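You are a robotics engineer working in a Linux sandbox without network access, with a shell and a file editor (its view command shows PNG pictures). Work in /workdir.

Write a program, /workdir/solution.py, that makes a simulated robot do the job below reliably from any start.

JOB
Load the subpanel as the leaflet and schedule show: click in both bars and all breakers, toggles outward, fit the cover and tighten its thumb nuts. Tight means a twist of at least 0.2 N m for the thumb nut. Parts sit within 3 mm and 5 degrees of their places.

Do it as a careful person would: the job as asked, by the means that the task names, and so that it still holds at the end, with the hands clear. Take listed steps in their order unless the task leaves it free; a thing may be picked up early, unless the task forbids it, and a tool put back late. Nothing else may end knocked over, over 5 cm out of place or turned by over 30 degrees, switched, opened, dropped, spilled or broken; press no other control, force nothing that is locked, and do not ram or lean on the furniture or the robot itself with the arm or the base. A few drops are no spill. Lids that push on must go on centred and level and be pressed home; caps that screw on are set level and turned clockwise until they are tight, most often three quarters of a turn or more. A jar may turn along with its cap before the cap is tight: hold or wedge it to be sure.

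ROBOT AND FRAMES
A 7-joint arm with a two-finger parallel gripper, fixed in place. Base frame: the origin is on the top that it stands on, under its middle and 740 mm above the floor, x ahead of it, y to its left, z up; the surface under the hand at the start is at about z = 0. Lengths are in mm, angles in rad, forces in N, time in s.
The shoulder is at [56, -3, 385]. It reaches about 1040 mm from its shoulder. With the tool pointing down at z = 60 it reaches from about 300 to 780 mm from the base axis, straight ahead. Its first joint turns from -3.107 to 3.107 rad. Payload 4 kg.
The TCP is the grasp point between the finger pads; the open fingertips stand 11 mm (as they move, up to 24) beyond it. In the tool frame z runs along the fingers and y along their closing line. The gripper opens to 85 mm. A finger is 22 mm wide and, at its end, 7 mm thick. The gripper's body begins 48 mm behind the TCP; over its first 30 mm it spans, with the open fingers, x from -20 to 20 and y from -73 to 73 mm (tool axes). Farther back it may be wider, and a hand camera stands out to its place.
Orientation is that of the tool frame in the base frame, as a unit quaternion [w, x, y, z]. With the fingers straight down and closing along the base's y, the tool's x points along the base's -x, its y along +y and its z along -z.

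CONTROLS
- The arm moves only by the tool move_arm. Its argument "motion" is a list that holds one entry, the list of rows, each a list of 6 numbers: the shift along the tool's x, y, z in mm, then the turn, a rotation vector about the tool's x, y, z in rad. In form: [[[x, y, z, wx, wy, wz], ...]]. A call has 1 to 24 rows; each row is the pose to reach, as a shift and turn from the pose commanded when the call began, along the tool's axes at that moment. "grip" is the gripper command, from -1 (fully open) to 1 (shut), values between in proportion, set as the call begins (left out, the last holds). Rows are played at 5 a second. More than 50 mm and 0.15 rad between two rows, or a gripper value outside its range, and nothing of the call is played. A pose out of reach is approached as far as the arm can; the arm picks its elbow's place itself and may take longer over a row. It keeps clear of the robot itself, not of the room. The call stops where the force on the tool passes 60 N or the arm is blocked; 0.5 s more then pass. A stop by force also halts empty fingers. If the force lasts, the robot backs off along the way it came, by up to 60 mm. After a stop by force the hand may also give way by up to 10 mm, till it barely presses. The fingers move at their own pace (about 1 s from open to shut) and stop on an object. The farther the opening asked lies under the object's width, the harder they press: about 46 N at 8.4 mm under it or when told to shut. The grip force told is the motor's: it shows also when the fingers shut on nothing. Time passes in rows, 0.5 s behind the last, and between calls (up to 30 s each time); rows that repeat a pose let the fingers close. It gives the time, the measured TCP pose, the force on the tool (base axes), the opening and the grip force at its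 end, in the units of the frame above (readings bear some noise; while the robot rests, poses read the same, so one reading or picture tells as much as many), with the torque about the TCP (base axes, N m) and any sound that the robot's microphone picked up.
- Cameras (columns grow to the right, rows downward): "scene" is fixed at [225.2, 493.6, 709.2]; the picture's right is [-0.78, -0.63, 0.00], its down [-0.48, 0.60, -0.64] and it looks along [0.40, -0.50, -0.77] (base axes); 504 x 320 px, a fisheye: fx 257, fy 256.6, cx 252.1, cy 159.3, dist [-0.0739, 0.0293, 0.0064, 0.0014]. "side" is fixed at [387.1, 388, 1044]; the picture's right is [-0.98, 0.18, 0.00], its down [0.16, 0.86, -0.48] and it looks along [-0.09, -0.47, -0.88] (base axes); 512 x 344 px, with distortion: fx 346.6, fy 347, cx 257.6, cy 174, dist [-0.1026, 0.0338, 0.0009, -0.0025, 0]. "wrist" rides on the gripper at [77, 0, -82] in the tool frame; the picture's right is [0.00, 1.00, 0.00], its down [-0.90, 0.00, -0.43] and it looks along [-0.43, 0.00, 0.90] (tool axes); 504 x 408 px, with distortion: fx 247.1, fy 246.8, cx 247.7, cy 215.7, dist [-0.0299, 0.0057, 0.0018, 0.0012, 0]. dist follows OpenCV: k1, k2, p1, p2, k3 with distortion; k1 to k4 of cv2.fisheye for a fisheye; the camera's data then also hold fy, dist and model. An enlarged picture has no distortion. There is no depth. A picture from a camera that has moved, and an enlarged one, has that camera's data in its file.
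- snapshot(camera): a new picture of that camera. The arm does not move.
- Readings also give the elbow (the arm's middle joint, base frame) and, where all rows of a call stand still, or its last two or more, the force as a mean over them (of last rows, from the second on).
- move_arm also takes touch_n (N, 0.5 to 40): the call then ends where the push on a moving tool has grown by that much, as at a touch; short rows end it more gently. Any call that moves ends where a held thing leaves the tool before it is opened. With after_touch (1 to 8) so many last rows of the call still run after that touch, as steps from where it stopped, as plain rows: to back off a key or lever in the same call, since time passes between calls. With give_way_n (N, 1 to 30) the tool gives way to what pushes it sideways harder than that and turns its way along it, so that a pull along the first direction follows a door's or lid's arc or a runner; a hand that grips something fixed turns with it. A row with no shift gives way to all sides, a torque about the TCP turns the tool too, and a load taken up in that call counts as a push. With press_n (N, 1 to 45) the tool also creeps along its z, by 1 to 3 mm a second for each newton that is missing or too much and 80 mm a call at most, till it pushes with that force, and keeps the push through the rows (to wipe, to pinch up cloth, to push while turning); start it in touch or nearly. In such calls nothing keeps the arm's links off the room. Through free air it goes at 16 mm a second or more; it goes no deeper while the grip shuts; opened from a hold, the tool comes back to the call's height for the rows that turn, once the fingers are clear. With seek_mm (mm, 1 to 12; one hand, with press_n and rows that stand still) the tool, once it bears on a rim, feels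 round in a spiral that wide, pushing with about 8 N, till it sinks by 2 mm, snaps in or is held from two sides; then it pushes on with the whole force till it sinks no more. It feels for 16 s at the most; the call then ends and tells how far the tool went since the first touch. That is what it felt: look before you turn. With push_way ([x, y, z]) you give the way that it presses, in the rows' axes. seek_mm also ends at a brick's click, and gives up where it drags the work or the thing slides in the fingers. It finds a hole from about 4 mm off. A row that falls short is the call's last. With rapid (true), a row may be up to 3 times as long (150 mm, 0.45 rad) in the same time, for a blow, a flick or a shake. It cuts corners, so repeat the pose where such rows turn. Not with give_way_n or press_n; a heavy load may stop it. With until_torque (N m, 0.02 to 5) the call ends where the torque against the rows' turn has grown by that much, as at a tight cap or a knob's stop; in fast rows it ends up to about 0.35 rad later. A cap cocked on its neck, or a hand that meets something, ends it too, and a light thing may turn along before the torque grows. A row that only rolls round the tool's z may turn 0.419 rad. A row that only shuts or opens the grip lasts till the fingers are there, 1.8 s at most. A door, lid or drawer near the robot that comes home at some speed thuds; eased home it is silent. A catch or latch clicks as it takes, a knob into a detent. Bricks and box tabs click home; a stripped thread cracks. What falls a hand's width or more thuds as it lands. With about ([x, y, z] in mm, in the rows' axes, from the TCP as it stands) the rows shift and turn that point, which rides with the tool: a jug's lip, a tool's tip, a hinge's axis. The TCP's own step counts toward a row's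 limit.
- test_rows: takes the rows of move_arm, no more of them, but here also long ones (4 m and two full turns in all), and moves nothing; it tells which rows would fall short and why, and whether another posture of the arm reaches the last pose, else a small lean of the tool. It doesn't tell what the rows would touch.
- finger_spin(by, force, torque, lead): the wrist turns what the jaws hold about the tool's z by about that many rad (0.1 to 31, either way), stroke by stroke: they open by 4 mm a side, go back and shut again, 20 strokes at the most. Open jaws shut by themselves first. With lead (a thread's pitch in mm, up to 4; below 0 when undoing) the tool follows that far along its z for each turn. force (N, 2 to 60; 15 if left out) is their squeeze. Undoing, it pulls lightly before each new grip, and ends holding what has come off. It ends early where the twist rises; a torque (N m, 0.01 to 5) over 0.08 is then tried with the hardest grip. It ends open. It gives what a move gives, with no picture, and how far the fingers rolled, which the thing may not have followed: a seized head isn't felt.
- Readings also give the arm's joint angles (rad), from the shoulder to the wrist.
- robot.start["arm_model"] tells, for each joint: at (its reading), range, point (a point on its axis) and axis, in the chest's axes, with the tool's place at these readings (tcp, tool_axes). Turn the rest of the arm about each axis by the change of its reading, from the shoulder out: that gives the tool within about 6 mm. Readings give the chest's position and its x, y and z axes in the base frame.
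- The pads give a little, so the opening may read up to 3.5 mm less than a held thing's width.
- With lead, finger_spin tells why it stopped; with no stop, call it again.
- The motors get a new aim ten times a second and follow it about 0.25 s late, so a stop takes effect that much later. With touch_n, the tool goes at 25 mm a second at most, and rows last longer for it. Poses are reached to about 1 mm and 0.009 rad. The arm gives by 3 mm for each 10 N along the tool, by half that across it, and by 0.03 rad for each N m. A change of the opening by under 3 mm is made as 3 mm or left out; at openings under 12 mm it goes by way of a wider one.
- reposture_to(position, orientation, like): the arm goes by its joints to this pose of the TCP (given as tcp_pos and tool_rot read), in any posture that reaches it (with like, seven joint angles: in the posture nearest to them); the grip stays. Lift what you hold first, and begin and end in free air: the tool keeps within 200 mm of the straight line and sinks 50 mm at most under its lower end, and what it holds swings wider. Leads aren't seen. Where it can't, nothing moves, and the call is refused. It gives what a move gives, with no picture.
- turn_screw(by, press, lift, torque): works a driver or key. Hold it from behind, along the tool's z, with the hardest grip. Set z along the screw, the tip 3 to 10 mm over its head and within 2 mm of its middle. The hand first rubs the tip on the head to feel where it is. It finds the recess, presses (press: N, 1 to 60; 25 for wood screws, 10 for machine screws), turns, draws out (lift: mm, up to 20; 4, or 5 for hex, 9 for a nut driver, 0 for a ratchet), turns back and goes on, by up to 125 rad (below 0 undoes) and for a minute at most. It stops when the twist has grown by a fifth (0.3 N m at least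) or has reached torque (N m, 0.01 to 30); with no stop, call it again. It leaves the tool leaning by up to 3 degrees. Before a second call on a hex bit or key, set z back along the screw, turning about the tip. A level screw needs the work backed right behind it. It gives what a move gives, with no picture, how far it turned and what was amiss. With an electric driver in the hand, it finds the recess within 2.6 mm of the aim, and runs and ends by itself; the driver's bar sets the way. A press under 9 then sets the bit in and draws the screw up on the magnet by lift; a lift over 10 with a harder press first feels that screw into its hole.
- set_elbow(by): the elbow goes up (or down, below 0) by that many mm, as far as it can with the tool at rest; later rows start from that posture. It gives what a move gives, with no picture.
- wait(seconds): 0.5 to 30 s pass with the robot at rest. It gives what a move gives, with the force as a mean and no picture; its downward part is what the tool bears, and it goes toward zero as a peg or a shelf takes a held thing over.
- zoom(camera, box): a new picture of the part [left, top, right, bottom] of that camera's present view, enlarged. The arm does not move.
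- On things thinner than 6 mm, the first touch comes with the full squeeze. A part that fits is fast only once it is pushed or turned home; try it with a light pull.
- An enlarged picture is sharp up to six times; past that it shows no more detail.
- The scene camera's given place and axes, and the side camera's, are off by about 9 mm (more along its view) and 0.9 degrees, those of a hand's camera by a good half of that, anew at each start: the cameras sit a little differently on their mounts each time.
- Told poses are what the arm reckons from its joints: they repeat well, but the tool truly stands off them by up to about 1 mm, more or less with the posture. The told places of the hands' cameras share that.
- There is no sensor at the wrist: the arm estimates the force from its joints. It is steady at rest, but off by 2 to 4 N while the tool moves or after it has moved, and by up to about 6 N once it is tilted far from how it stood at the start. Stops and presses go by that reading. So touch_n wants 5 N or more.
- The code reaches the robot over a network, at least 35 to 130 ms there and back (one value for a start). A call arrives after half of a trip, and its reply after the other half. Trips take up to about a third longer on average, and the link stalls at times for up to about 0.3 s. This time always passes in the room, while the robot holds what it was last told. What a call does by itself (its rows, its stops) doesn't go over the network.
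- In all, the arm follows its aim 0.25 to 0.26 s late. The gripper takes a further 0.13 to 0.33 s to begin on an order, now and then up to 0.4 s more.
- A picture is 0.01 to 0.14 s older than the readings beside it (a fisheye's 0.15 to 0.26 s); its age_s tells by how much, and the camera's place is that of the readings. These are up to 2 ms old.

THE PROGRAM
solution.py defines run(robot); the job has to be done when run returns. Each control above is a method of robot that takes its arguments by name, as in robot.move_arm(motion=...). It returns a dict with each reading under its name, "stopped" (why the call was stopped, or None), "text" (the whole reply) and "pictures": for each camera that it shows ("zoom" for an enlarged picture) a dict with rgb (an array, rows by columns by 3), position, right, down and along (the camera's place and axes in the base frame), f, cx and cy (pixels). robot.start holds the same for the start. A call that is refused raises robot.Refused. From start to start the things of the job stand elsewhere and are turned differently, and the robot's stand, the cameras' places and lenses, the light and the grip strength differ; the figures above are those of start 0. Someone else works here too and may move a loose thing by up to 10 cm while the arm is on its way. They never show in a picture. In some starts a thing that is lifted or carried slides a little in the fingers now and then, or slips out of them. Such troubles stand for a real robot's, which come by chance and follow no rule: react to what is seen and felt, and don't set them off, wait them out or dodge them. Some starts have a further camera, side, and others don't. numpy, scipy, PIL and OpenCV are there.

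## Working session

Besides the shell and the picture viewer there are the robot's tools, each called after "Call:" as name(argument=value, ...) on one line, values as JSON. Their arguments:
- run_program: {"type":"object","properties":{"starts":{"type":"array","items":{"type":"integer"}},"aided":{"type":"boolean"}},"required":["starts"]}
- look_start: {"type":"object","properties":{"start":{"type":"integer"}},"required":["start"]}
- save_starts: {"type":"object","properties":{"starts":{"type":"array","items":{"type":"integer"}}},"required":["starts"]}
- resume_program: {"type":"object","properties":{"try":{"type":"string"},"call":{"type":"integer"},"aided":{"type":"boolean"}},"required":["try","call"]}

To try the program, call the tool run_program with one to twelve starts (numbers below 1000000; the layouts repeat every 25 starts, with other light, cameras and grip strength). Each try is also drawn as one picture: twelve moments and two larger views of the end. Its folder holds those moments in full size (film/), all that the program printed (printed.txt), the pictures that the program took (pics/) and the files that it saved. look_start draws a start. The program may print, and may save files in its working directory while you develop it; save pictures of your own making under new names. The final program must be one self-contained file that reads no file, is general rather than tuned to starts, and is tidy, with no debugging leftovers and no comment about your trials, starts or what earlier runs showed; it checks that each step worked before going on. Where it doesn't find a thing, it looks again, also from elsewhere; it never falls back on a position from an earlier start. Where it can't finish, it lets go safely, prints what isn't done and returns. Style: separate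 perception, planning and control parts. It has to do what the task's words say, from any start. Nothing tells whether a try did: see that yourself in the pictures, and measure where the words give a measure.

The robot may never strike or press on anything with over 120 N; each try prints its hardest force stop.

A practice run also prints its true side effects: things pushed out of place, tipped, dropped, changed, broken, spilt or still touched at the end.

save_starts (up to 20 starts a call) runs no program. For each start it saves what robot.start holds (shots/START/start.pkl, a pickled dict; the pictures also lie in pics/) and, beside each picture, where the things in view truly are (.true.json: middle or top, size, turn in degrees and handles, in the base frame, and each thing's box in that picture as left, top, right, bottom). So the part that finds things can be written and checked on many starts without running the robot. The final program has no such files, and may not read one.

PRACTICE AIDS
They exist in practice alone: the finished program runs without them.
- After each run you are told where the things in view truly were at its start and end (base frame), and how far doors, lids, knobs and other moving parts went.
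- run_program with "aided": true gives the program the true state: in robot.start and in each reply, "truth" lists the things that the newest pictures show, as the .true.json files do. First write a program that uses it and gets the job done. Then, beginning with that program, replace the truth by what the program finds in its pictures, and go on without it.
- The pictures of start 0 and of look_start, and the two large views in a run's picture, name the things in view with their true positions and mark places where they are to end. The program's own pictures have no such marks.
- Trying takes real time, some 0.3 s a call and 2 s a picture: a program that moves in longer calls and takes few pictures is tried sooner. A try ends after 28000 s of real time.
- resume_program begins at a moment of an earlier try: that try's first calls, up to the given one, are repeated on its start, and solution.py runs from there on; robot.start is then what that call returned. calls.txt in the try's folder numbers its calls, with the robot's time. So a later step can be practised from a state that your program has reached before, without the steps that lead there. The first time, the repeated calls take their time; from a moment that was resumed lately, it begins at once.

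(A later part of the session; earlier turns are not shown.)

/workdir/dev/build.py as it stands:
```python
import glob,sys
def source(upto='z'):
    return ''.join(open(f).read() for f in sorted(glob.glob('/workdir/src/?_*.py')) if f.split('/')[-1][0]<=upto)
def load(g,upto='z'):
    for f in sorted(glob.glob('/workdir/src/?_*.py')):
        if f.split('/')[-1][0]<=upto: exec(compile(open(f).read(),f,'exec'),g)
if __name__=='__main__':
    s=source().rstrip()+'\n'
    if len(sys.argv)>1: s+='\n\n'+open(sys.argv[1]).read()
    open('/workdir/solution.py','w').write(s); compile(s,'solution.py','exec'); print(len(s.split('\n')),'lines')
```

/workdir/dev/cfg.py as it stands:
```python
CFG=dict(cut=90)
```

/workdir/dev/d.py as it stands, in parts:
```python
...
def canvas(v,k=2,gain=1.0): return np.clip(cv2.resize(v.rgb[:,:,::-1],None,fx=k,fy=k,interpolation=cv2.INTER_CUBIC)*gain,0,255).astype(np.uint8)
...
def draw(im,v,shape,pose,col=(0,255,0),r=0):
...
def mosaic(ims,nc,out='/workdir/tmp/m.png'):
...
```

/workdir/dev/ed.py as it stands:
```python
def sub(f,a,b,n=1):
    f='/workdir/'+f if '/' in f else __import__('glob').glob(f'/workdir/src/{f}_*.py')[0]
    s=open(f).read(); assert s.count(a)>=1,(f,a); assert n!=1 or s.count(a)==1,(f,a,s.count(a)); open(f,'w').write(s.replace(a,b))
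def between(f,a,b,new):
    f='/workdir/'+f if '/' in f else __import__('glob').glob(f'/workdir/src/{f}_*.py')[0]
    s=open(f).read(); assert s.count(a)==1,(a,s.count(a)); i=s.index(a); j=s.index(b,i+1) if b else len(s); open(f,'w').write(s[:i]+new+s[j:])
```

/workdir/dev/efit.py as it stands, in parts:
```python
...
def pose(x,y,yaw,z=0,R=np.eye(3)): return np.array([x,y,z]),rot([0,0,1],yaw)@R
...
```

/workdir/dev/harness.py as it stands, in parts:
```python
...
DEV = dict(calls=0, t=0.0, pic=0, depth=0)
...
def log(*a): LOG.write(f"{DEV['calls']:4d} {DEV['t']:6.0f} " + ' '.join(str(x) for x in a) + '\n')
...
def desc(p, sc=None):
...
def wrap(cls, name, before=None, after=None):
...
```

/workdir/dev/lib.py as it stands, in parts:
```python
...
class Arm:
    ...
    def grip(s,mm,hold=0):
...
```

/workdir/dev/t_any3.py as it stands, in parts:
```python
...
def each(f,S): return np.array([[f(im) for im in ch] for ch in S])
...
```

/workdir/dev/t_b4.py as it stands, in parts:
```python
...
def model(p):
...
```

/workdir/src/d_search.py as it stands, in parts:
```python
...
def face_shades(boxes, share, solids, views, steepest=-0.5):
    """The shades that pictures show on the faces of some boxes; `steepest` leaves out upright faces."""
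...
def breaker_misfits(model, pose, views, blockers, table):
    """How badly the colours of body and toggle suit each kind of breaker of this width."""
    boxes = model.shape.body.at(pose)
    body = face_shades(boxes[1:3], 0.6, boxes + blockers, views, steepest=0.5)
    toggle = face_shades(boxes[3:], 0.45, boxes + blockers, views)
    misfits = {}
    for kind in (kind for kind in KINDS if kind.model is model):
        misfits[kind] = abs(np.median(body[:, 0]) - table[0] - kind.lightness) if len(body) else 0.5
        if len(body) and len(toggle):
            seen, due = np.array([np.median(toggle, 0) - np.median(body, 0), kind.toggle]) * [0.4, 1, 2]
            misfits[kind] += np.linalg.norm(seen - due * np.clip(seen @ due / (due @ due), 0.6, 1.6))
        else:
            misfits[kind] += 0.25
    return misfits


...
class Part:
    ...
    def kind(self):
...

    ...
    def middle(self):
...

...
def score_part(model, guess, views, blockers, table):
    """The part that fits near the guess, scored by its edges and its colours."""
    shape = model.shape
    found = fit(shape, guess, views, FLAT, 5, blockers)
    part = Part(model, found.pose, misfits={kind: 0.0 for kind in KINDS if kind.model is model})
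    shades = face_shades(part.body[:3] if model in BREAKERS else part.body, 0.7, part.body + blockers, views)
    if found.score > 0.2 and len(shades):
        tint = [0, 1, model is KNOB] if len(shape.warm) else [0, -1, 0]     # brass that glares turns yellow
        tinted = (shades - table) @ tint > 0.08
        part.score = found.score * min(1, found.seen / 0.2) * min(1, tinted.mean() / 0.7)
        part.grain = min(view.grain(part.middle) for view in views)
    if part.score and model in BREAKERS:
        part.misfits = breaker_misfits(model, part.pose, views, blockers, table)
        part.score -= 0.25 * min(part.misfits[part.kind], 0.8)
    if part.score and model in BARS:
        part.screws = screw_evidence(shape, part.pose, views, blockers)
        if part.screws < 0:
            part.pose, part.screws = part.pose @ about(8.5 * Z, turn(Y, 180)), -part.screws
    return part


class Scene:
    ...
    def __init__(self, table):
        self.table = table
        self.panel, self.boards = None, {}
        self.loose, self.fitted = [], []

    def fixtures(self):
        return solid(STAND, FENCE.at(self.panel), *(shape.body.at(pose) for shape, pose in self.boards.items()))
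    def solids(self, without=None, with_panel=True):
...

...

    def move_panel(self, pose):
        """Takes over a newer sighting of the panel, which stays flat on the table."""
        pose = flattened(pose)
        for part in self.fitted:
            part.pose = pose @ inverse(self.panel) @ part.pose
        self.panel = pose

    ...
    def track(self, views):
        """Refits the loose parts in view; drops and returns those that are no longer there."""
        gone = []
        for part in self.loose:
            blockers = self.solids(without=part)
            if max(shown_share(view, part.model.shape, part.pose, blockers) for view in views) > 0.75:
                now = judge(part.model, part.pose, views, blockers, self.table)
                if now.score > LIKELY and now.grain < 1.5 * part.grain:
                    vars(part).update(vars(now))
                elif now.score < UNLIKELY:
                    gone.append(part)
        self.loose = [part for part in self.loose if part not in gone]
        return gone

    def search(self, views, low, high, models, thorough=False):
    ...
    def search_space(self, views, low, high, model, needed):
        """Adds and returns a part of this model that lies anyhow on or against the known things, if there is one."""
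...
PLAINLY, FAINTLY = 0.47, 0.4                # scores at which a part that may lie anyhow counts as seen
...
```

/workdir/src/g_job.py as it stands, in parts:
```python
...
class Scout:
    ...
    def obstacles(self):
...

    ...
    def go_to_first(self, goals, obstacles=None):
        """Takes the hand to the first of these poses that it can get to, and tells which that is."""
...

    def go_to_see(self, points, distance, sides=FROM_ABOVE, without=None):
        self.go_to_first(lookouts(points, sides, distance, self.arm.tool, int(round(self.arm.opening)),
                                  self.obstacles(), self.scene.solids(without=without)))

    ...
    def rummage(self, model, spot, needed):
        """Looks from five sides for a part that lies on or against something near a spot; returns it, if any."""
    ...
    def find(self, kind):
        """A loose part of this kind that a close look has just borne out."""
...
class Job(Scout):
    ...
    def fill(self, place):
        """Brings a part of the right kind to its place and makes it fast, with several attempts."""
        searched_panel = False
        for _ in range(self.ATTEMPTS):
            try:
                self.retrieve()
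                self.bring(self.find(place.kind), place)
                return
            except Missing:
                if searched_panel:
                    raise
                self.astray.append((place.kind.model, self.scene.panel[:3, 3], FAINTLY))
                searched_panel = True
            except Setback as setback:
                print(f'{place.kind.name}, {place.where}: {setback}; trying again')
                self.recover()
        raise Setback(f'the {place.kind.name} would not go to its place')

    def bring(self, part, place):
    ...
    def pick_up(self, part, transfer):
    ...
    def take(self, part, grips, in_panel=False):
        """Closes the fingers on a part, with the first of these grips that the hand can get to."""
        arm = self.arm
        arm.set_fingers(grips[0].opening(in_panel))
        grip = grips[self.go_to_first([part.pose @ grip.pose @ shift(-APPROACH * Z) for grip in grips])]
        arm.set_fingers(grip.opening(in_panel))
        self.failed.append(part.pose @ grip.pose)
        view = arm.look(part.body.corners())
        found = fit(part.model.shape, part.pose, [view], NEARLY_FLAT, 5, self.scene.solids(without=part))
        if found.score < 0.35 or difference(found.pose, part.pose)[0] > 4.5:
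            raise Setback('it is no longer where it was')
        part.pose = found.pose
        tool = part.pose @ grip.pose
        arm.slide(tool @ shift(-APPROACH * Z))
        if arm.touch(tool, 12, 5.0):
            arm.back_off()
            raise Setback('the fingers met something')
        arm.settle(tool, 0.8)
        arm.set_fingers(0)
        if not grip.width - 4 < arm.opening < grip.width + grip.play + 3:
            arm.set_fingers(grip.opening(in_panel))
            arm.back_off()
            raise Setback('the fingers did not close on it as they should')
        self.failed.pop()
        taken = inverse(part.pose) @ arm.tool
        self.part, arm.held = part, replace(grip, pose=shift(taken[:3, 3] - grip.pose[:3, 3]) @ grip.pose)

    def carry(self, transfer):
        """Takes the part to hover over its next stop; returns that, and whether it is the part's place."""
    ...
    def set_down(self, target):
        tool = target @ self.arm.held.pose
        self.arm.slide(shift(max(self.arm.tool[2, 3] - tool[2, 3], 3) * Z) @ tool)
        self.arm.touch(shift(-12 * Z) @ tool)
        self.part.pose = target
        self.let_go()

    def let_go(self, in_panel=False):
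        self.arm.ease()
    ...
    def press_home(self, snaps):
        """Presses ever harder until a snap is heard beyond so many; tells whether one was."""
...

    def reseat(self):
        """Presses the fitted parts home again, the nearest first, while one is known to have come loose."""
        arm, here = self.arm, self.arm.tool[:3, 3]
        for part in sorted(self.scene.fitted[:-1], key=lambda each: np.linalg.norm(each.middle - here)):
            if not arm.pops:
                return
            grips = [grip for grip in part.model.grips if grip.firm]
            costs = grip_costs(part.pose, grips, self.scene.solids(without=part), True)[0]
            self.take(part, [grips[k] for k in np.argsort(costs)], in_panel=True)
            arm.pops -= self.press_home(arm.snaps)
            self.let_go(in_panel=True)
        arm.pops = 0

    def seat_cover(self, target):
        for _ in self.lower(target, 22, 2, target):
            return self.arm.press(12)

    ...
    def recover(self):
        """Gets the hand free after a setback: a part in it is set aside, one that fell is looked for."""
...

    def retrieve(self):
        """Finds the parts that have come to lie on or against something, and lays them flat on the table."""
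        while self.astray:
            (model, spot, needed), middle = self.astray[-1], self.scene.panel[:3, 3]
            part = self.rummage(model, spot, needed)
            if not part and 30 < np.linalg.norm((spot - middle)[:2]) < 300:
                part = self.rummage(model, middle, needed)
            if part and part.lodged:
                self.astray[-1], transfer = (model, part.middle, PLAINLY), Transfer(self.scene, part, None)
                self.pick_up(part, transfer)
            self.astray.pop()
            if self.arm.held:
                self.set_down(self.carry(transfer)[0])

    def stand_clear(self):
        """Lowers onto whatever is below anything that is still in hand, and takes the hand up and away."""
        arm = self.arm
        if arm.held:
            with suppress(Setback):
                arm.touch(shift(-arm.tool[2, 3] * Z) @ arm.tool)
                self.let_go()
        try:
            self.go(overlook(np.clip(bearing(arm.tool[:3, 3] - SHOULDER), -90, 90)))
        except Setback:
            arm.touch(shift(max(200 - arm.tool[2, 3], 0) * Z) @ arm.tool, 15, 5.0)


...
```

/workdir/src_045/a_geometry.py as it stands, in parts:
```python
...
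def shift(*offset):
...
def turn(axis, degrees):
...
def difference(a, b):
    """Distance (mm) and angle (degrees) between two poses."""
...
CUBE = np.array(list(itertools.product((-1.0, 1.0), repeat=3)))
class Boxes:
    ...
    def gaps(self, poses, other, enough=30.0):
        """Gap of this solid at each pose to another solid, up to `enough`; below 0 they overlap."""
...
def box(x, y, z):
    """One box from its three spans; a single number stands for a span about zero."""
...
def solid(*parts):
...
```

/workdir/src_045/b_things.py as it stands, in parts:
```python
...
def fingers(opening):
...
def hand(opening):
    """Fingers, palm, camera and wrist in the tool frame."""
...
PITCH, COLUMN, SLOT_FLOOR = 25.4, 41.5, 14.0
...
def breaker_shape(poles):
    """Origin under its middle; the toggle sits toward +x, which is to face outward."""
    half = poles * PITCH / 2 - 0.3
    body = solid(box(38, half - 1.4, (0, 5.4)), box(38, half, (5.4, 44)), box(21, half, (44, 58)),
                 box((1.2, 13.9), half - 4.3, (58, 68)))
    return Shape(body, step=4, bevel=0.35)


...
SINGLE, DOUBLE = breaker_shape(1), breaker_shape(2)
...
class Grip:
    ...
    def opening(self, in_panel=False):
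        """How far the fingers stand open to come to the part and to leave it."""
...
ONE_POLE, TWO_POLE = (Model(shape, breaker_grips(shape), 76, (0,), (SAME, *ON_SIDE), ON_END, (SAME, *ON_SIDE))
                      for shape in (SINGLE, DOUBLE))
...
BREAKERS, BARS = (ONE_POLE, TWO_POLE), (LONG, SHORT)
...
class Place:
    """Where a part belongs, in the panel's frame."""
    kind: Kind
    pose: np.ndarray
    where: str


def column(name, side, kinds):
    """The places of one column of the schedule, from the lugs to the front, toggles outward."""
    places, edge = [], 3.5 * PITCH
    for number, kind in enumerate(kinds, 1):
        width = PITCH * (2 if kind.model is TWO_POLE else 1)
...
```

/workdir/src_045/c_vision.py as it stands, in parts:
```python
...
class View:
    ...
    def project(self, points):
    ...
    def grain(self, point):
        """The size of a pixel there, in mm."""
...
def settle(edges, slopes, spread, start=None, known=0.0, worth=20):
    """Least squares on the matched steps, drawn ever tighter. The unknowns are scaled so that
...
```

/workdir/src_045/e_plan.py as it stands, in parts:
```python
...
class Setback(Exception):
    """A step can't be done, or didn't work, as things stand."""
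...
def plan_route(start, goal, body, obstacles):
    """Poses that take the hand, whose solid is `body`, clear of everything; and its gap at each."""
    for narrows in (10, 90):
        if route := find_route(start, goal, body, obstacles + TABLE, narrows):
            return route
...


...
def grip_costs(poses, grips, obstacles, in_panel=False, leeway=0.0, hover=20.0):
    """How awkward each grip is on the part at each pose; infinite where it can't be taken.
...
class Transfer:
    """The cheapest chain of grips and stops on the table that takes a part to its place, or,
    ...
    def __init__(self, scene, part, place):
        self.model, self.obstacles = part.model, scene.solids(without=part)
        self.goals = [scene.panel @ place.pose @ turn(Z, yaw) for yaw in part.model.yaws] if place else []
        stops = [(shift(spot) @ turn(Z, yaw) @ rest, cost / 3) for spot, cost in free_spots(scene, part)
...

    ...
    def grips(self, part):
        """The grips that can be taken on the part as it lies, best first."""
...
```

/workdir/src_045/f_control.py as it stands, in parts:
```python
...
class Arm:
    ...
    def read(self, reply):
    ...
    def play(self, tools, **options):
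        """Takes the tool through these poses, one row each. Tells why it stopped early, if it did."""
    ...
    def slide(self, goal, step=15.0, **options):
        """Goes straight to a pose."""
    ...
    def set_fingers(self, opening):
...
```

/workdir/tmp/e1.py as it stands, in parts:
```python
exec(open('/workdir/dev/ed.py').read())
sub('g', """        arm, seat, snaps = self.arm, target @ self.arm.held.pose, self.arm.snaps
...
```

```bash
cd /workdir && cat src/c_vision.py
```

```text
# ======================================================================================
# Perception: pictures, and fitting a shape's edges to them
# ======================================================================================

class View:
    """A picture of the hand camera, with the place of the camera and of the fingers."""

    def __init__(self, picture, told, opening, mount):
        self.rgb = picture['rgb']
        self.tone = cv2.GaussianBlur(np.sqrt(self.rgb.astype(np.float32) + 4), (0, 0), 0.7)
        self.size = np.array(self.rgb.shape[1::-1])
        self.focal = np.array([picture['f'], picture.get('fy', picture['f'])], float)
        self.centre = np.array([picture['cx'], picture['cy']], float)
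        self.distortion = picture.get('dist', np.zeros(5))
        self.told, self.tool = told, told @ inverse(CAMERA_ON_TOOL)
        self.fingers = (fingers(int(round(opening))) + box(30, 38, (-90, -64))).at(self.tool)
        self.remount(mount)

    def remount(self, mount):
        """Takes account of how the camera truly sits on its mount."""
        self.pose = self.told @ mount
        self.eye = self.pose[:3, 3]

    def project(self, points):
        local = (points - self.eye) @ self.pose[:3, :3]
        depth = np.maximum(local[..., 2], 1e-3)
        x, y = np.clip(local[..., 0] / depth, -2, 2), np.clip(local[..., 1] / depth, -2, 2)
        k1, k2, p1, p2, k3 = self.distortion
        r2 = x * x + y * y
        radial = 1 + r2 * (k1 + r2 * (k2 + r2 * k3))
        bent = np.stack([x * radial + 2 * p1 * x * y + p2 * (r2 + 2 * x * x),
                         y * radial + 2 * p2 * x * y + p1 * (r2 + 2 * y * y)], -1)
        return bent * self.focal + self.centre

    def grain(self, point):
        """The size of a pixel there, in mm."""
        return np.linalg.norm(point - self.eye) / self.focal[0]

    def frames(self, points, border=4):
        pixels = self.project(points)
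        return ((pixels > border) & (pixels < self.size - 1 - border)).all(-1)

    def shows(self, points, blockers):
        """Tells which points lie in the picture with neither the fingers nor a blocker before them."""
        shown = self.frames(points)
        if shown.any():
            middle = points[shown].mean(0)
            spread = np.linalg.norm(points[shown] - middle, axis=1).max()
            sight = np.linspace(middle, self.eye, int(np.linalg.norm(self.eye - middle) / 30) + 2)
            blockers = self.fingers.grown(1.5) + blockers
            near = blockers[blockers.distance(sight).min(1) < spread + 15]
            shown[shown] = ~near.hide(points[shown], self.eye)
        return shown

    def sample(self, image, pixels):
        flat = pixels.reshape(len(pixels), -1, 2).astype(np.float32)
        values = cv2.remap(image, flat, None, cv2.INTER_LINEAR, borderMode=cv2.BORDER_REPLICATE)
        return values.reshape(pixels.shape[:-1] + image.shape[2:])

    def sketch(self, shape):
        """The same view with nothing in it but the edges of a shape."""
        seen = self.frames(shape.points)
        seen[seen] = ~shape.body.grown(-0.15).hide(shape.sharp[seen], self.eye)
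        half = shape.tangents * shape.lengths[:, None] / 2
        lines = self.project(np.stack([shape.points - half, shape.points + half], 1)[seen])
        drawing, canvas = copy(self), np.full_like(self.tone, 5)
        cv2.polylines(canvas, np.rint(8 * lines).astype(np.int32), False, (15, 15, 15), shift=3)
        drawing.tone = cv2.GaussianBlur(canvas, (0, 0), 0.7)
        return drawing

    def colours(self, points):
        return self.sample(self.rgb, self.project(points)) if len(points) else np.zeros((0, 3))


@dataclass
class Edges:
    """What pictures show across a shape's edges: per edge point, the nearest steps in colour."""
    point: np.ndarray
    across: np.ndarray
    pixel: np.ndarray       # mm per pixel across the edge
    length: np.ndarray      # of the point's piece of edge, in pixels
    offset: np.ndarray
    strength: np.ndarray

    @staticmethod
    def joined(parts):
        return Edges(*(np.concatenate(column) for column in zip(*(vars(part).values() for part in parts))))

    def match(self, moved, spread):
        """Offset and weight of the step that suits each point best once it has moved across."""
        spread = np.maximum(spread, 0.7 * self.pixel)[:, None]
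        weight = self.strength * np.exp(-0.5 * ((self.offset - moved[..., None]) / spread) ** 2)
        best = weight.argmax(-1)
        return self.offset[np.arange(len(self.point)), best], weight.max(-1)

    def slopes(self, pivot):
        """How far each point moves across its edge for a shift, and a turn about the pivot."""
        return np.hstack([self.across, np.cross(self.point - pivot, self.across)])


def find_edges(shape, pose, view, reach, blockers):
    """Looks for colour steps within `reach` of each visible edge point; None if there are few."""
    eye = apply(inverse(pose), view.eye)
    sight, grain = unit(shape.points - eye), np.linalg.norm(shape.points - eye, axis=1) / view.focal[0]
    facing = np.linalg.norm(np.cross(sight, shape.tangents), axis=1)
    resolved = shape.outline | (abs((sight * shape.discs).sum(1)) > 2.5 * grain)
    seen = (facing > 0.3) & resolved & view.frames(apply(pose, shape.points))
    seen[seen] = ~shape.body.grown(-0.15).hide(shape.sharp[seen], eye)
    seen[seen] = view.shows(apply(pose, shape.points[seen]), blockers)
    if seen.sum() < 6:
        return None
    point, tangent = apply(pose, shape.points[seen]), shape.tangents[seen] @ pose[:3, :3].T
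    across = unit(np.cross(point - view.eye, tangent))
    at = view.project(point)
    along = unit(view.project(point + 0.5 * tangent) - at)
    normal = along[:, ::-1] * [-1, 1]
    per_mm = ((view.project(point + 0.5 * across) - at) * normal).sum(1) * 2
    normal, pixel = normal * np.sign(per_mm)[:, None], 1 / abs(per_mm)
    span = int(np.clip(reach / np.median(pixel), 2, 60)) + 2
    run = np.arange(-span, span + 0.1, 0.5)
    grid = (at[:, None, None] + run[:, None, None] * normal[:, None, None]
            + np.array([-1.5, 0, 1.5])[:, None] * along[:, None, None])
    strip = view.sample(view.tone, grid)
    profile = strip.mean(2)
    step = np.linalg.norm(profile[:, 2:] - profile[:, :-2], axis=2)
    askew = np.linalg.norm(strip[:, 2:-2, 2] - strip[:, 2:-2, 0], axis=2) / 3
    before, here, after = step[:, :-2], step[:, 1:-1], step[:, 2:]
    peak = (here > before) & (here >= after)
    offset = run[2:-2] + 0.25 * (before - after) / np.minimum(before + after - 2 * here, -1e-6)
    clear = np.maximum(here - askew, 0) * peak
    strength = clear ** 2 / (clear ** 2 + 0.3 ** 2)
    order = np.argsort(-strength * (1 - 0.3 * abs(run[2:-2]) / span), axis=1)[:, :5]
    strength = np.pad(np.take_along_axis(strength, order, 1), ((0, 0), (0, 5 - order.shape[1])))
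    offset = np.pad(np.take_along_axis(offset * peak, order, 1), ((0, 0), (0, 5 - order.shape[1])))
    return Edges(point, across, pixel, (shape.lengths * facing / grain)[seen], offset * pixel[:, None], strength)


def settle(edges, slopes, spread, start=None, known=0.0, worth=20):
    """Least squares on the matched steps, drawn ever tighter. The unknowns are scaled so that
    1 is their usual size; `known` is how far they have strayed from their usual value already.
    The points err together, so they count as no more than `worth` independent ones."""
    change = np.zeros(slopes.shape[1]) if start is None else start
    for width in np.geomspace(max(spread, 0.25), 0.25, 6):
        offset, weight = edges.match(slopes @ change, width)
        weight = weight * worth / max(weight.sum(), worth) / (0.25 * edges.pixel ** 2 + 0.25 ** 2)
        system = slopes.T @ (slopes * weight[:, None]) + np.eye(len(change))
        change = np.linalg.solve(system, slopes.T @ (weight * offset) - known)
    return change


def scan(edges, slopes, reach):
    """The best of a grid of values of the first three unknowns, and the grid's step in mm."""
    step = max(reach / 5, 0.8 * np.median(edges.pixel))
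    ticks = np.arange(-int(reach / step), int(reach / step) + 1) * step
    scale = np.percentile(abs(slopes[:, :3]), 95, axis=0) + 1e-3
    grid = np.array(list(itertools.product(*[ticks[abs(ticks) <= 3 * s] / s for s in scale])))
    some = slice(None, None, len(slopes) // 200 + 1)
    few = Edges(*(column[some] for column in vars(edges).values()))
    votes = few.match(grid @ slopes[some, :3].T, 0.6 * step)[1] @ few.length
    return np.pad(grid[votes.argmax()], (0, slopes.shape[1] - 3)), step


def freedom(shifts, turns):
    """The ways that a thing may move, as columns (shift, turn in rad) of their usual size. The
    first two shifts and the first turn are the ones that are searched widely."""
    columns = [np.r_[v, 0, 0, 0] for v in shifts] + [np.r_[0, 0, 0, np.radians(v)] for v in turns]
    columns.insert(2, columns.pop(len(shifts)))
    return np.column_stack(columns)


FLAT = freedom([10 * X, 10 * Y], [10 * Z])
NEARLY_FLAT = freedom([2 * X, 2 * Y, 0.6 * Z], [2 * Z, 0.15 * X, 0.15 * Y])
ALMOST_FIXED = freedom([1.5 * X, 1.5 * Y, 1.0 * Z], [0.3 * Z, 0.15 * X, 0.15 * Y])
ANY_WAY = freedom([10 * X, 10 * Y, 10 * Z], [10 * Z, 5 * X, 5 * Y])


@dataclass
class Fit:
    pose: np.ndarray
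    score: float = 0.0      # the share of the visible edges that the pictures bear out
    seen: float = 0.0       # how many edge points were visible, against all in the shape's outline
    weight: float = 0.0     # how many pixels of edge speak for it, beyond what chance gives


def fit(shape, pose, views, ways, reach, blockers=Boxes()):
    """Moves the shape in the given ways until its edges lie on those of the pictures."""
    result, total = Fit(pose), np.zeros(ways.shape[1])
    for window in [reach] + [w for w in (3.0, 1.2) if w < reach]:
        found = [find_edges(shape, result.pose, view, 1.3 * window, blockers) for view in views]
        if not any(found):
            return Fit(result.pose)
        edges = Edges.joined([part for part in found if part])
        pivot = apply(result.pose, shape.middle)
        slopes = edges.slopes(pivot) @ ways
        start, spread = scan(edges, slopes, window) if window == reach > 1.5 else (None, window / 3)
        change = settle(edges, slopes, spread, start, total)
        total += change
        motion = ways @ change
        matched = edges.match(slopes @ change, 0.4)[1]
        result = Fit(shift(motion[:3]) @ about(pivot, twist(motion[3:])) @ result.pose, matched.mean(),
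                     len(slopes) / shape.outline.sum(), (matched - 0.3) @ edges.length)
    return result


def fit_in_hand(shape, grip, was_up, view, blockers):
    """Where a part lies between the pads, and whether it has slid there. Unless it has, its slant and
    its height along `was_up` (in its own frame) are known from the table that it was taken off."""
    pose, closing = view.tool @ inverse(grip.pose), view.tool[:3, 1]
    up = pose[:3, :3] @ was_up
    level = np.cross(closing, up)
    unmoved = fit(shape, pose, [view], freedom([2 * level, 0.6 * up, 0.5 * closing],
                                               [0.15 * closing, 0.3 * up, 0.15 * level]), 4, blockers)
    ways = freedom([2 * level, 2 * up, 0.5 * closing], [2.5 * closing, 0.4 * up, 0.4 * level])
    pinch = apply(view.tool, (fingertip(grip.width) - 7) * Z)
    guesses = [shift(-drop * unit(Z - closing * closing[2])) @ about(pinch, turn(closing, angle)) @ pose
               for drop in range(0, 36, 5) for angle in np.r_[-45:46:7.5]]
    fits = [fit(shape, guess, [view], ways, 4, blockers) for guess in guesses
            if shape.body.at(guess).distance(pinch[None]).min() < 9]
    moved = max(fits, key=lambda each: each.weight, default=unmoved)
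    distance, angle = difference(moved.pose @ shift(shape.middle), unmoved.pose @ shift(shape.middle))
    slid = moved.weight > (1.35 if distance > 3 or angle > 7 else 2.2) * unmoved.weight + 20
    return moved if slid else unmoved, slid


def sight_panel(guess, view, reach):
    """The panel as one picture shows it, within `reach` of the guess and either way round. Its slots
    repeat, so the fit begins at many places, and the best of these go on."""
    steps, fits = np.arange(-reach, reach + 1, 20), []
    starts = [guess @ shift(x, y, 0) for x, y in itertools.product(steps, steps)]
    for ways, window, keep in ((FLAT, 12, 5), (ANY_WAY, 6, 4), (ANY_WAY, 4, 1)):
        fits = sorted((fit(PANEL, start, [view], ways, window) for start in starts), key=lambda each: -each.weight)
        starts = [shift(depth * unit(view.eye - guess[:3, 3])) @ each.pose @ turn(Z, yaw)
                  for each in fits[:keep] for depth in (-12, 0, 12) for yaw in (0, 180)]
    return fits[0]


def calibrate(sightings):
    """How the camera sits on its mount, and where the panel stands, from pictures of the panel, each with
    its pose in the camera's frame. At each the arm may have been a little off its readings."""
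    def motion(values, usual_shift, usual_turn):
        return shift(usual_shift * values[:3]) @ twist(np.radians(usual_turn) * values[3:])

    def poses(unknowns):
        return motion(unknowns[:6], 6, 0.7), first @ motion(np.r_[unknowns[6:8], 0, 0, 0, unknowns[8]], 50, 20)

    def errors(unknowns):
        (mount, panel), rows = poses(unknowns), [unknowns]
        for (view, seen), slip in zip(sightings, unknowns[9:].reshape(-1, 6)):
            there = apply(seen, marks)
            due = apply(inverse(view.told @ motion(slip, 0.5, 0.06) @ mount) @ panel, marks)
            framed = view.frames(apply(view.pose, there))
            rows.append((due * there[:, 2:] / due[:, 2:] - there)[framed, :2].ravel() / 0.3)
        return np.concatenate(rows)

    marks = (PANEL_HULL + box(84, 90, (4, 20)) + box(40, 40, (14, 20))).corners()
    first = flattened(sightings[0][0].pose @ sightings[0][1])
    return poses(least_squares(errors, np.zeros(9 + 6 * len(sightings)), loss='soft_l1', f_scale=2).x)
```

```bash
cd /workdir && cp -r src src_046 && python - <<'E'
exec(open('/workdir/dev/ed.py').read())
sub('b',"""    half = poles * PITCH / 2 - 0.3
    body = solid(box(38, half - 1.4, (0, 5.4)), box(38, half, (5.4, 44)), box(21, half, (44, 58)),
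                 box((1.2, 13.9), half - 4.3, (58, 68)))
""","""    half = poles * PITCH / 2 - 0.3
    feet = [box(38, (y - 11, y + 11), (0, 5.4)) for y in PITCH * (np.arange(poles) - (poles - 1) / 2)]
    body = solid(box(38, half, (5.4, 44)), box(21, half, (44, 58)), box((1.2, 13.9), half - 4.3, (58, 68)), *feet)
""")
sub('d',"face_shades(boxes[1:3], 0.6","face_shades(boxes[:2], 0.6")
sub('d',"face_shades(boxes[3:], 0.45","face_shades(boxes[2:3], 0.45")
sub('d',"part.body[:3] if model in BREAKERS","part.body[:2] if model in BREAKERS")
E
grep -n "body\[\|boxes\[" src/*.py | cut -c1-160
cat > tmp/q.py <<'E'
import sys; sys.path.insert(0,'/workdir/dev'); from d import *
vs=[RV('046_start341',n) for n in (605,608,611,639,658)]; sc=vs[-1].scene
t=time.time(); c=np.array([171,560,40.])+CUBE*[150,150,40]
p=sc.search_space(vs,c.min(0),c.max(0),TWO_POLE,0.4); print(desc(p),p.lodged,p.pose[2],time.time()-t)
ims=[]
for v in vs[:2]+vs[3:4]:
    k=6; im=canvas(v,k); draw(im,v,DOUBLE,p.pose); u,w=(v.project(p.middle[None])[0]*k).astype(int); r=int(60/v.grain(p.middle)*k)
    ims.append(cv2.resize(cv2.copyMakeBorder(im,r,r,r,r,0)[w:w+2*r,u:u+2*r],(480,480),interpolation=cv2.INTER_AREA))
vs=RVS('046_start343',241,249); sc=vs[-1].scene; c=np.array([374,291.6,40.])+CUBE*[150,150,40]
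p=sc.search_space(vs,c.min(0),c.max(0),TWO_POLE,0.4); print(desc(p),p.lodged,p.pose[2],DOUBLE.body.gaps(p.pose,sc.solids(without=p)))
tr=Transfer(sc,p,None); g=tr.grips(p); print(len(g),[(round(x.width),x.play) for x in g[:5]])
mosaic(ims,3)
E
python tmp/q.py
```

```text
src/d_search.py:199:    body = face_shades(boxes[:2], 0.6, boxes + blockers, views, steepest=0.5)
src/d_search.py:200:    toggle = face_shades(boxes[2:3], 0.45, boxes + blockers, views)
src/d_search.py:203:        misfits[kind] = abs(np.median(body[:, 0]) - table[0] - kind.lightness) if len(body) else 0.5
src/d_search.py:284:    shades = face_shades(part.body[:2] if model in BREAKERS else part.body, 0.7, part.body + blockers, views)
src/e_plan.py:251:    bulk = body[body.half.prod(1) > 0.15 * body.half.prod(1).max()]
<range bre [159 491  32] -z s=0.48 g=1.1 mis=0.43/1.44> True [ 0.63 -0.01 -0.78 58.22] 62.03261208534241
<dryer bre [374 290  53] +z s=0.52 g=0.9 mis=0.16/1.75> True [-0.18 -0.    0.98 19.31] [-1.46]
400 [(42, 2.0), (42, 2.0), (42, 2.0), (42, 2.0), (42, 2.0)]
```

View /workdir/tmp/m.png

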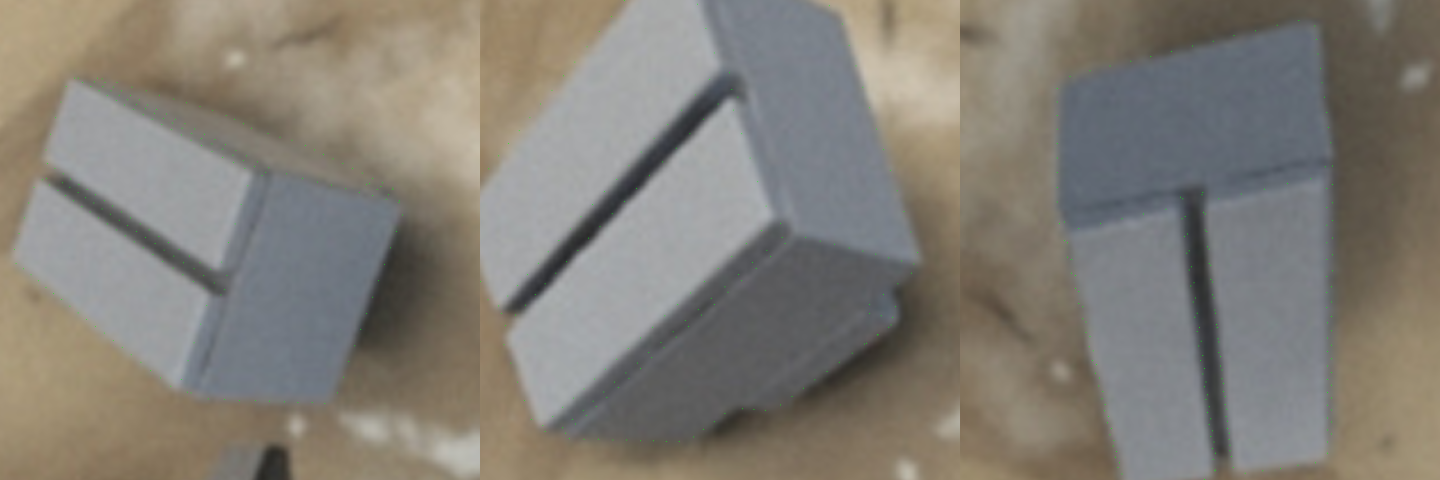

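```bash
cd /workdir && python - <<'E'
exec(open('/workdir/dev/ed.py').read())
# 1. fingers are only moved where they are clear
sub('g',"""    def go_to_see(self,""","""    def ready_fingers(self, opening):
        \"\"\"Opens or narrows the empty fingers; higher up, if here they would brush something.\"\"\"
        swept = solid(*(fingers(int(each)) for each in np.linspace(self.arm.opening, opening, 4)[1:]))
        tools = np.array([shift(rise * Z) @ self.arm.aim for rise in range(0, 80, 10)])
        clear = swept.gaps(tools, self.obstacles()) > 5
        if not clear[0]:
            self.go_to_first(tools[clear])
        self.arm.set_fingers(opening)

    def go_to_see(self,""")
sub('g',"        arm.set_fingers(grips[0].opening(in_panel))\n","        self.ready_fingers(grips[0].opening(in_panel))\n")
# 2. no routes into something
sub('e',"""    for narrows in (10, 90):
        if route := find_route""","""    if body.gaps(goal, obstacles)[0] < -1.5:
        raise Setback('something is in the way')
    for narrows in (10, 90):
        if route := find_route""")
# 3. vanished parts
sub('d',"        self.loose, self.fitted = [], []\n","        self.loose, self.fitted = [], []\n        self.vanished = []      # parts that were no longer where they had been seen\n")
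sub('d',"""        \"\"\"Refits the loose parts in view; drops and returns those that are no longer there.\"\"\"
        gone = []
""","""        \"\"\"Refits the loose parts in view, and drops those that are no longer there.\"\"\"
""")
sub('d',"""                    gone.append(part)
        self.loose = [part for part in self.loose if part not in gone]
        return gone
""","""                    self.vanished.append(part)
        self.loose = [part for part in self.loose if part not in self.vanished]
""")
between('g',"        searched_panel = False\n","            except Setback as setback:\n                print(f'{place.kind.name}, {place.where}: {setback}; trying again')\n                self.recover()","""        searched = False
        for _ in range(self.ATTEMPTS):
            try:
                if not self.retrieve(place):
                    self.bring(self.find(place.kind), place)
                return
            except Missing:
                if searched:
                    raise
                last_seen = [part.middle for part in self.scene.vanished if part.kind is place.kind][-2:]
                self.astray += [(place.kind.model, spot, FAINTLY) for spot in [self.scene.panel[:3, 3], *last_seen]]
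                searched = True
""")
E
cat dev/ed.py; grep -n "track" dev/harness.py; sed -n '/def fill/,/def bring/p' src/g_job.py
```

```text
def sub(f,a,b,n=1):
    f='/workdir/'+f if '/' in f else __import__('glob').glob(f'/workdir/src/{f}_*.py')[0]
    s=open(f).read(); assert s.count(a)>=1,(f,a); assert n!=1 or s.count(a)==1,(f,a,s.count(a)); open(f,'w').write(s.replace(a,b))
def between(f,a,b,new):
    f='/workdir/'+f if '/' in f else __import__('glob').glob(f'/workdir/src/{f}_*.py')[0]
    s=open(f).read(); assert s.count(a)==1,(a,s.count(a)); i=s.index(a); j=s.index(b,i+1) if b else len(s); open(f,'w').write(s[:i]+new+s[j:])
78:    wrap(Scene, 'track', None, lambda s, r, v: 'gone ' + ' '.join(desc(p) for p in r))
    def fill(self, place):
        """Brings a part of the right kind to its place and makes it fast, with several attempts."""
        searched = False
        for _ in range(self.ATTEMPTS):
            try:
                if not self.retrieve(place):
                    self.bring(self.find(place.kind), place)
                return
            except Missing:
                if searched:
                    raise
                last_seen = [part.middle for part in self.scene.vanished if part.kind is place.kind][-2:]
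                self.astray += [(place.kind.model, spot, FAINTLY) for spot in [self.scene.panel[:3, 3], *last_seen]]
                searched = True
            except Setback as setback:
                print(f'{place.kind.name}, {place.where}: {setback}; trying again')
                self.recover()
        raise Setback(f'the {place.kind.name} would not go to its place')

    def bring(self, part, place):
```

```bash
cd /workdir && python - <<'E'
exec(open('/workdir/dev/ed.py').read())
sub('b',"""    where: str

""","""    where: str

    def seats(self, panel):
        \"\"\"The poses that its part may have there.\"\"\"
        return [panel @ self.pose @ turn(Z, yaw) for yaw in self.kind.model.yaws]

""")
sub('e',"self.goals = [scene.panel @ place.pose @ turn(Z, yaw) for yaw in part.model.yaws] if place else []","self.goals = place.seats(scene.panel) if place else []")
sub('d',"""    def move_panel(self, pose):""","""    def count_fitted(self, part, seat):
        part.pose = seat
        self.loose.remove(part)
        self.fitted.append(part)

    def move_panel(self, pose):""")
sub('g',"""        part.pose = target
        scene.loose.remove(part)
        scene.fitted.append(part)
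""","""        scene.count_fitted(part, target)
""")
sub('g',"""        searched = False
        for""","""        searched, snaps = False, self.arm.snaps
        for""")
sub('g',"if not self.retrieve(place):","if not self.retrieve(place, snaps):")
between('g',"    def reseat(self):","    def seat_cover(","""    def press_again(self, part, snaps):
        \"\"\"Does the same for a part that sits in its place and is not in hand.\"\"\"
        grips = [grip for grip in part.model.grips if grip.firm]
        costs = grip_costs(part.pose, grips, self.scene.solids(without=part), True)[0]
        self.take(part, [grips[k] for k in np.argsort(costs)], in_panel=True)
        self.arm.idle = self.arm.force
        snapped = self.press_home(snaps)
        self.let_go(in_panel=True)
        return snapped

    def reseat(self):
        \"\"\"Presses the fitted parts home again, the nearest first, while one is known to have come loose.\"\"\"
        arm, here = self.arm, self.arm.tool[:3, 3]
        for part in sorted(self.scene.fitted[:-1], key=lambda each: np.linalg.norm(each.middle - here)):
            if arm.pops:
                arm.pops -= self.press_again(part, arm.snaps)
        arm.pops = 0

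""")
between('g',"    def retrieve(self):","    def stand_clear(","""    def retrieve(self, place, snaps):
        \"\"\"Finds the parts that have come to lie on or against something, and lays them flat on the table.
        Tells whether one has fallen right into this place instead, and has snapped home there.\"\"\"
        while self.astray:
            (model, spot, needed), middle = self.astray[-1], self.scene.panel[:3, 3]
            part = self.rummage(model, spot, needed)
            if not part and 30 < np.linalg.norm((spot - middle)[:2]) < 300:
                part = self.rummage(model, middle, needed)
            if part and part.lodged:
                self.astray[-1] = (model, part.middle, PLAINLY)
                seats = [seat for seat in place.seats(self.scene.panel) if max(difference(part.pose, seat)) < 2.5]
                if seats and model in BARS + BREAKERS and self.press_again(part, snaps):
                    self.scene.count_fitted(part, seats[0])
                    self.astray = []
                    return True
                transfer = Transfer(self.scene, part, None)
                self.pick_up(part, transfer)
            self.astray.pop()
            if self.arm.held:
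                self.set_down(self.carry(transfer)[0])
        return False

""")
sub('dev/harness.py',"""wrap(Scene, 'track', None, lambda s, r, v: 'gone ' + ' '.join(desc(p) for p in r))""","""wrap(Scene, 'track', None, lambda s, r, v: 'gone ' + ' '.join(desc(p) for p in s.vanished[-2:]))""")
E
cat dev/harness.py dev/tail.py dev/x_drop2.py
```

```text
CFG = {}
exec(open('/workdir/dev/cfg.py').read())
_run = run
DEV = dict(calls=0, t=0.0, pic=0, depth=0)
def s6(T): return np.r_[T[:3, 3], np.degrees(rotvec(T))].round(1)
def log(*a): LOG.write(f"{DEV['calls']:4d} {DEV['t']:6.0f} " + ' '.join(str(x) for x in a) + '\n')
class Spy:
    def __init__(s, robot): s._r = robot; s.start = robot.start; s.Refused = robot.Refused
    def __getattr__(s, name):
        f = getattr(s._r, name)
        def call(**kw):
            try: r = f(**kw)
            except s.Refused as e: log('REFUSED', name, e); raise
            DEV['calls'] += 1; DEV['t'] = r.get('time', DEV['t'])
            if 'truth' in r: DEV['truth'] = r['truth']
            if 'tcp_pos' in r and name not in ('snapshot', 'zoom'):
                extra = [l[:170] for l in r['text'].split('\n') if not l.startswith(('time', 'tcp_pos', 'tool_rot', 'ft_force', 'torque', 'opening', 'finger_force', 'joint', 'elbow', 'chest', 'mean f'))]
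                extra = [l.replace('out of reach, approached as far as the arm can:','OOR').replace("the force on the tool changed by as much as was asked; the commanded pose now lies on the row's line, as far along as the tool got", 'touch') for l in extra]
                o = {k: (np.round(v, 2) if k != 'push_way' else '') for k, v in kw.items() if k != 'motion'}
                log('   .', name if name != 'move_arm' else len(kw['motion'][0]), *[f'{k}={v}' for k, v in o.items()], 'p', np.array(r['tcp_pos']), 'F', np.array(r['ft_force']), 'Tz', r['torque'][2], 'op', r['opening'], 'q', np.array(r['joint angles']).round(1), 'el', round(r['elbow'][2]), *extra)
            return r
        return call
def pack(p): return dict(model=MODELS.index(p.model), pose=p.pose, score=p.score, misfits={KINDS.index(k): v for k, v in p.misfits.items()}, grain=p.grain, screws=p.screws)
def unpack(d): return Part(MODELS[d['model']], d['pose'], d['score'], {KINDS[k]: v for k, v in d['misfits'].items()}, d['grain'], d['screws'])
def dump_scene(sc):
    return sc and dict(table=sc.table, panel=sc.panel, boards={(0 if k is LEAFLET else 1): v for k, v in sc.boards.items()}, loose=[pack(p) for p in sc.loose], fitted=[pack(p) for p in sc.fitted])
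def load_scene(d):
    sc = Scene(d['table']); sc.panel = d['panel']; sc.boards = {(LEAFLET, SCHEDULE_BOARD)[k]: v for k, v in d['boards'].items()}
    sc.loose = [unpack(p) for p in d['loose']]; sc.fitted = [unpack(p) for p in d['fitted']]; return sc
def desc(p, sc=None):
    if p is None: return 'None'
    up = 'xyz'[abs(p.pose[2, :3]).argmax()]; up = ('+' if p.pose[2, 'xyz'.index(up)] > 0 else '-') + up
    m = sorted(p.misfits.values())
    return f"<{p.kind.name[:9]} {p.middle.round().astype(int)} {up} s={p.score:.2f} g={p.grain:.1f}" + (f" mis={m[0]:.2f}/{m[1]:.2f}" if len(m) > 1 else f" scr={p.screws:.1f}" if p.model in BARS else '') + '>'
def wrap(cls, name, before=None, after=None):
    f = getattr(cls, name)
    def g(self, *a, **k):
        if before: log(name, before(self, *a, **k))
        t = time.process_time(); r = f(self, *a, **k)
        if after: log(name, '->', after(self, r, *a, **k), f'cpu={time.process_time() - t:.1f}')
        return r
    setattr(cls, name, g)
def install_spies():
    global fit
    view0 = Arm.view
    def view(self, picture):
        v = view0(self, picture); n = DEV['calls']; v.n = n
        d = {k: x for k, x in picture.items() if k != 'rgb'}; job = DEV.get('job')
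        d.update(jpg=cv2.imencode('.jpg', picture['rgb'][:, :, ::-1], [cv2.IMWRITE_JPEG_QUALITY, 96, cv2.IMWRITE_JPEG_SAMPLING_FACTOR, cv2.IMWRITE_JPEG_SAMPLING_FACTOR_444])[1], told=v.told, opening=self.opening, mount=self.mount, truth=DEV.get('truth'),
                 held=self.held and (self.held.pose, self.held.width), scene=job and dump_scene(job.scene), part=job and job.part and pack(job.part), step=DEV.get('step'))
        pickle.dump(d, open(f'v{n:04d}.pkl', 'wb')); log('   pic', 'zoom' if 'dist' not in picture else 'wide'); return v
    Arm.view = view
    fit0 = fit
    def fit(shape, pose, views, ways, reach, blockers=Boxes()):
        r = fit0(shape, pose, views, ways, reach, blockers); who = sys._getframe(1).f_code.co_name
        if who not in ('judge', 'score_part', 'fit_in_hand', 'sight_panel', 'find_boards', 'refit', '<listcomp>', '<genexpr>'): log('   fit', who, f's={r.score:.2f} seen={r.seen:.2f}', s6(inverse(pose) @ r.pose))
        return r
    global fit_in_hand, calibrate, sight_panel
    cal0, sp0 = calibrate, sight_panel
    def calibrate(s):
        r = cal0(s); log('   cal', len(s), s6(r[0]), s6(r[1])); return r
    def sight_panel(g, v, *a):
        r = sp0(g, v, *a); log('   sight', f's={r.score:.2f} seen={r.seen:.2f}', s6(inverse(g) @ r.pose)); return r
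    fih = fit_in_hand
    def fit_in_hand(shape, grip, up, view, blockers):
        r, slid = fih(shape, grip, up, view, blockers); pose = view.tool @ inverse(grip.pose)
        log('   in_hand', f's={r.score:.2f} seen={r.seen:.2f} w={r.weight:.0f}', s6(shift(-shape.middle) @ inverse(pose) @ r.pose @ shift(shape.middle)), 'SLID' * bool(slid)); return r, slid
    def save(self, place):
        k = PLACES.index(place); DEV['step'] = k
        pickle.dump(dict(scene=dump_scene(self.scene), mount=self.arm.mount, offs=self.arm.camera_offsets, lens=self.arm.lens_picture, calls=DEV['calls']), open(f'state{k:02d}.pkl', 'wb'))
        if k >= CFG.get('stop', 99): raise Missing('dev stop')
        return f'===== {k} {place.kind.name} {place.where}'
    wrap(Job, 'fill', save)
    wrap(Scout, 'survey', None, lambda s, r: f'{len(s.scene.boards)} boards\n' + '\n'.join(desc(p) for p in s.scene.loose))
    wrap(Scout, 'measure_panel', None, lambda s, r, *a: (r, s6(s.arm.mount), r and s6(s.scene.panel)))
    wrap(Scout, 'inspect', lambda s, p, *a: desc(p), lambda s, r, *a: desc(r))
    wrap(Scout, 'tour', lambda s, *a: '')
    wrap(Scene, 'track', None, lambda s, r, v: 'gone ' + ' '.join(desc(p) for p in s.vanished[-2:]))
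    wrap(Scene, 'search', None, lambda s, r, *a, **k: len(s.loose))
    tilt = lambda T: round(np.degrees(np.arccos(np.clip(-T[2, 2], -1, 1))))
    wrap(Job, 'pick_up', lambda s, p, *a: desc(p), lambda s, r, *a: f'w={s.arm.held.width:.0f} tilt={tilt(s.arm.tool)}')
    wrap(Job, 'carry', None, lambda s, r, *a: f'place={r[1]} tilt={tilt(s.arm.tool)}')
    wrap(Job, 'twist', None, lambda s, r, nut, g, length, od: f'{r} len={length} od={od} z={s.arm.tool[2,3]:.1f}')
    for n in ('set_down', 'install', 'recover'): wrap(Job, n, lambda s, *a: '')
    wrap(Job, 'let_go', lambda s, *a, **k: f'snaps={s.arm.snaps} pops={s.arm.pops}')
    err0 = Setback.__init__
    def err(self, *a):
        if a and a[0] != 'there is no clear route': log('SETBACK', *a)
        else: log('   noroute')
        err0(self, *a)
    Setback.__init__ = err
def run(robot):
    global LOG
    globals()['print'] = lambda *a: (log('PRINT', *a), sys.stdout.write(' '.join(map(str, a))[:CFG.get('cut', 150)] + '\n'))
    LOG = open('log.txt', 'w', buffering=1); install_spies(); t0 = time.time()
    init0 = Job.__init__
    def init(self, arm): init0(self, arm); DEV['job'] = self; arm.lens_picture = robot.start['pictures']['wrist']
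    Job.__init__ = init
    if 'resume' in CFG:
        def when(folder, k): return next(float(l.split()[1]) for l in open(f'/workdir/runs/{folder}/log.txt') if f'fill ===== {k} ' in l)
        folder, k = min(CFG['resume'], key=lambda c: abs(when(*c) - robot.start['time'])); st = pickle.load(open(f'/workdir/runs/{folder}/state{k:02d}.pkl', 'rb')); DEV['calls'] = st['calls']
        robot.start['pictures'] = {'wrist': st['lens']}
        def survey(self): self.scene = load_scene(st['scene']); self.arm.mount = st['mount']; self.arm.camera_offsets = st['offs']
        Scout.survey = survey
        fill0 = Job.complete; Job.complete = lambda self, place: fill0(self, place) if PLACES.index(place) >= k else None
    if 'offset' in CFG:
        lower0 = Job.lower; rng = np.random.default_rng(1)
        Job.lower = lambda self, target, *a: lower0(self, shift(CFG['offset'] * (self.part.model is not KNOB) * heading(rng.uniform(0, 360))) @ target, *a)
    if 'extra' in CFG: exec(open(CFG['extra']).read(), globals())
    if 'skip' in CFG:
        fill1 = Job.complete; Job.complete = lambda self, place: fill1(self, place) if PLACES.index(place) not in CFG['skip'] else None
    try: _run(Spy(robot))
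    except Exception: log(traceback.format_exc()); print('CRASH', traceback.format_exc()[-500:])
    print(f"step {DEV.get('step')} t={DEV['t']:.0f} real={time.time() - t0:.0f}")
# ---------------- development harness ----------------
import sys, time, pickle, os, traceback, glob
np.set_printoptions(precision=2, suppress=True, linewidth=220)
exec(open('/workdir/dev/harness.py').read())
# dev hook: let parts fall over the panel as a slip would, and leave the rest to the job
_rng = np.random.default_rng()
_hover = Job.hover
def hover(self, transfer):
    r = _hover(self, transfer); k = DEV['step']; arm = self.arm
    if 'drops' not in DEV: DEV['drops'] = sorted(_rng.choice(CFG['among'], CFG['count'], replace=False).tolist()); log('DROPS', DEV['drops'])
    if r[1] and k in DEV['drops']:
        DEV['drops'].remove(k); panel = self.scene.panel; goals = []
        while len(goals) < 10:
            T = shift(apply(panel, [_rng.uniform(-130, 130), _rng.uniform(-110, 110), _rng.uniform(130, 170)])) @ turn(Z, _rng.uniform(0, 360)) @ turn(X, _rng.uniform(0, 30)) @ DOWN
            if Posture(T).room[0] > 5: goals.append(T)
        self.go_to_first(goals); log('DROP', self.part.kind.name, (inverse(panel) @ arm.tool)[:3, 3].round())
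        arm.robot.move_arm(motion=[[[0] * 6]], grip=-1.0); arm.robot.move_arm(motion=[[[0] * 6]], grip=1.0)
        arm.play([arm.aim])
    return r
Job.hover = hover
wrap(Scout, 'rummage', lambda s, m, spot, n: (spot.round(), n), lambda s, r, *a: (desc(r), r and r.lodged))
wrap(Job, 'look_for_fallen', lambda s: '', lambda s, r: len(s.astray))
```

```bash
cd /workdir && python - <<'E'
exec(open('/workdir/dev/ed.py').read())
sub('g',"        self.arm.idle = self.arm.force\n","")
E
cat > dev/x_drop3.py <<'E'
# dev hook: let parts fall right over their place
_click = Job.click_in
def click_in(self, target, panel):
    k = DEV['step']; arm = self.arm; h = CFG['heights'].pop(k, None)
    if h is not None:
        arm.settle(shift(76 * Z) @ target @ arm.held.pose); arm.settle(shift(h * Z) @ target @ arm.held.pose); log('DROP', h)
        held = arm.held; arm.set_fingers(held.opening(True)); arm.slide(shift(60 * Z) @ arm.aim); arm.set_fingers(0); arm.held = held
        arm.play([arm.aim])
    return _click(self, target, panel)
Job.click_in = click_in
wrap(Scout, 'rummage', lambda s, m, spot, n: (spot.round(), n), lambda s, r, *a: (desc(r), r and r.lodged))
wrap(Job, 'look_for_fallen', lambda s: '', lambda s, r: len(s.astray))
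wrap(Job, 'press_again', lambda s, p, n: desc(p), lambda s, r, *a: r)
E
grep -h "fill ===== \(1\|11\) " runs/046_start340/log.txt runs/046_start341/log.txt
echo "CFG=dict(cut=120, resume=[('046_start341',11)], stop=13)" > dev/cfg.py; python dev/build.py dev/tail.py
```

```text
 138    306 fill ===== 1 ground bar right holder
 553   1018 fill ===== 11 range breaker right column, place 4
 123    285 fill ===== 1 ground bar right holder
 581   1116 fill ===== 11 range breaker right column, place 4
2331 lines
```

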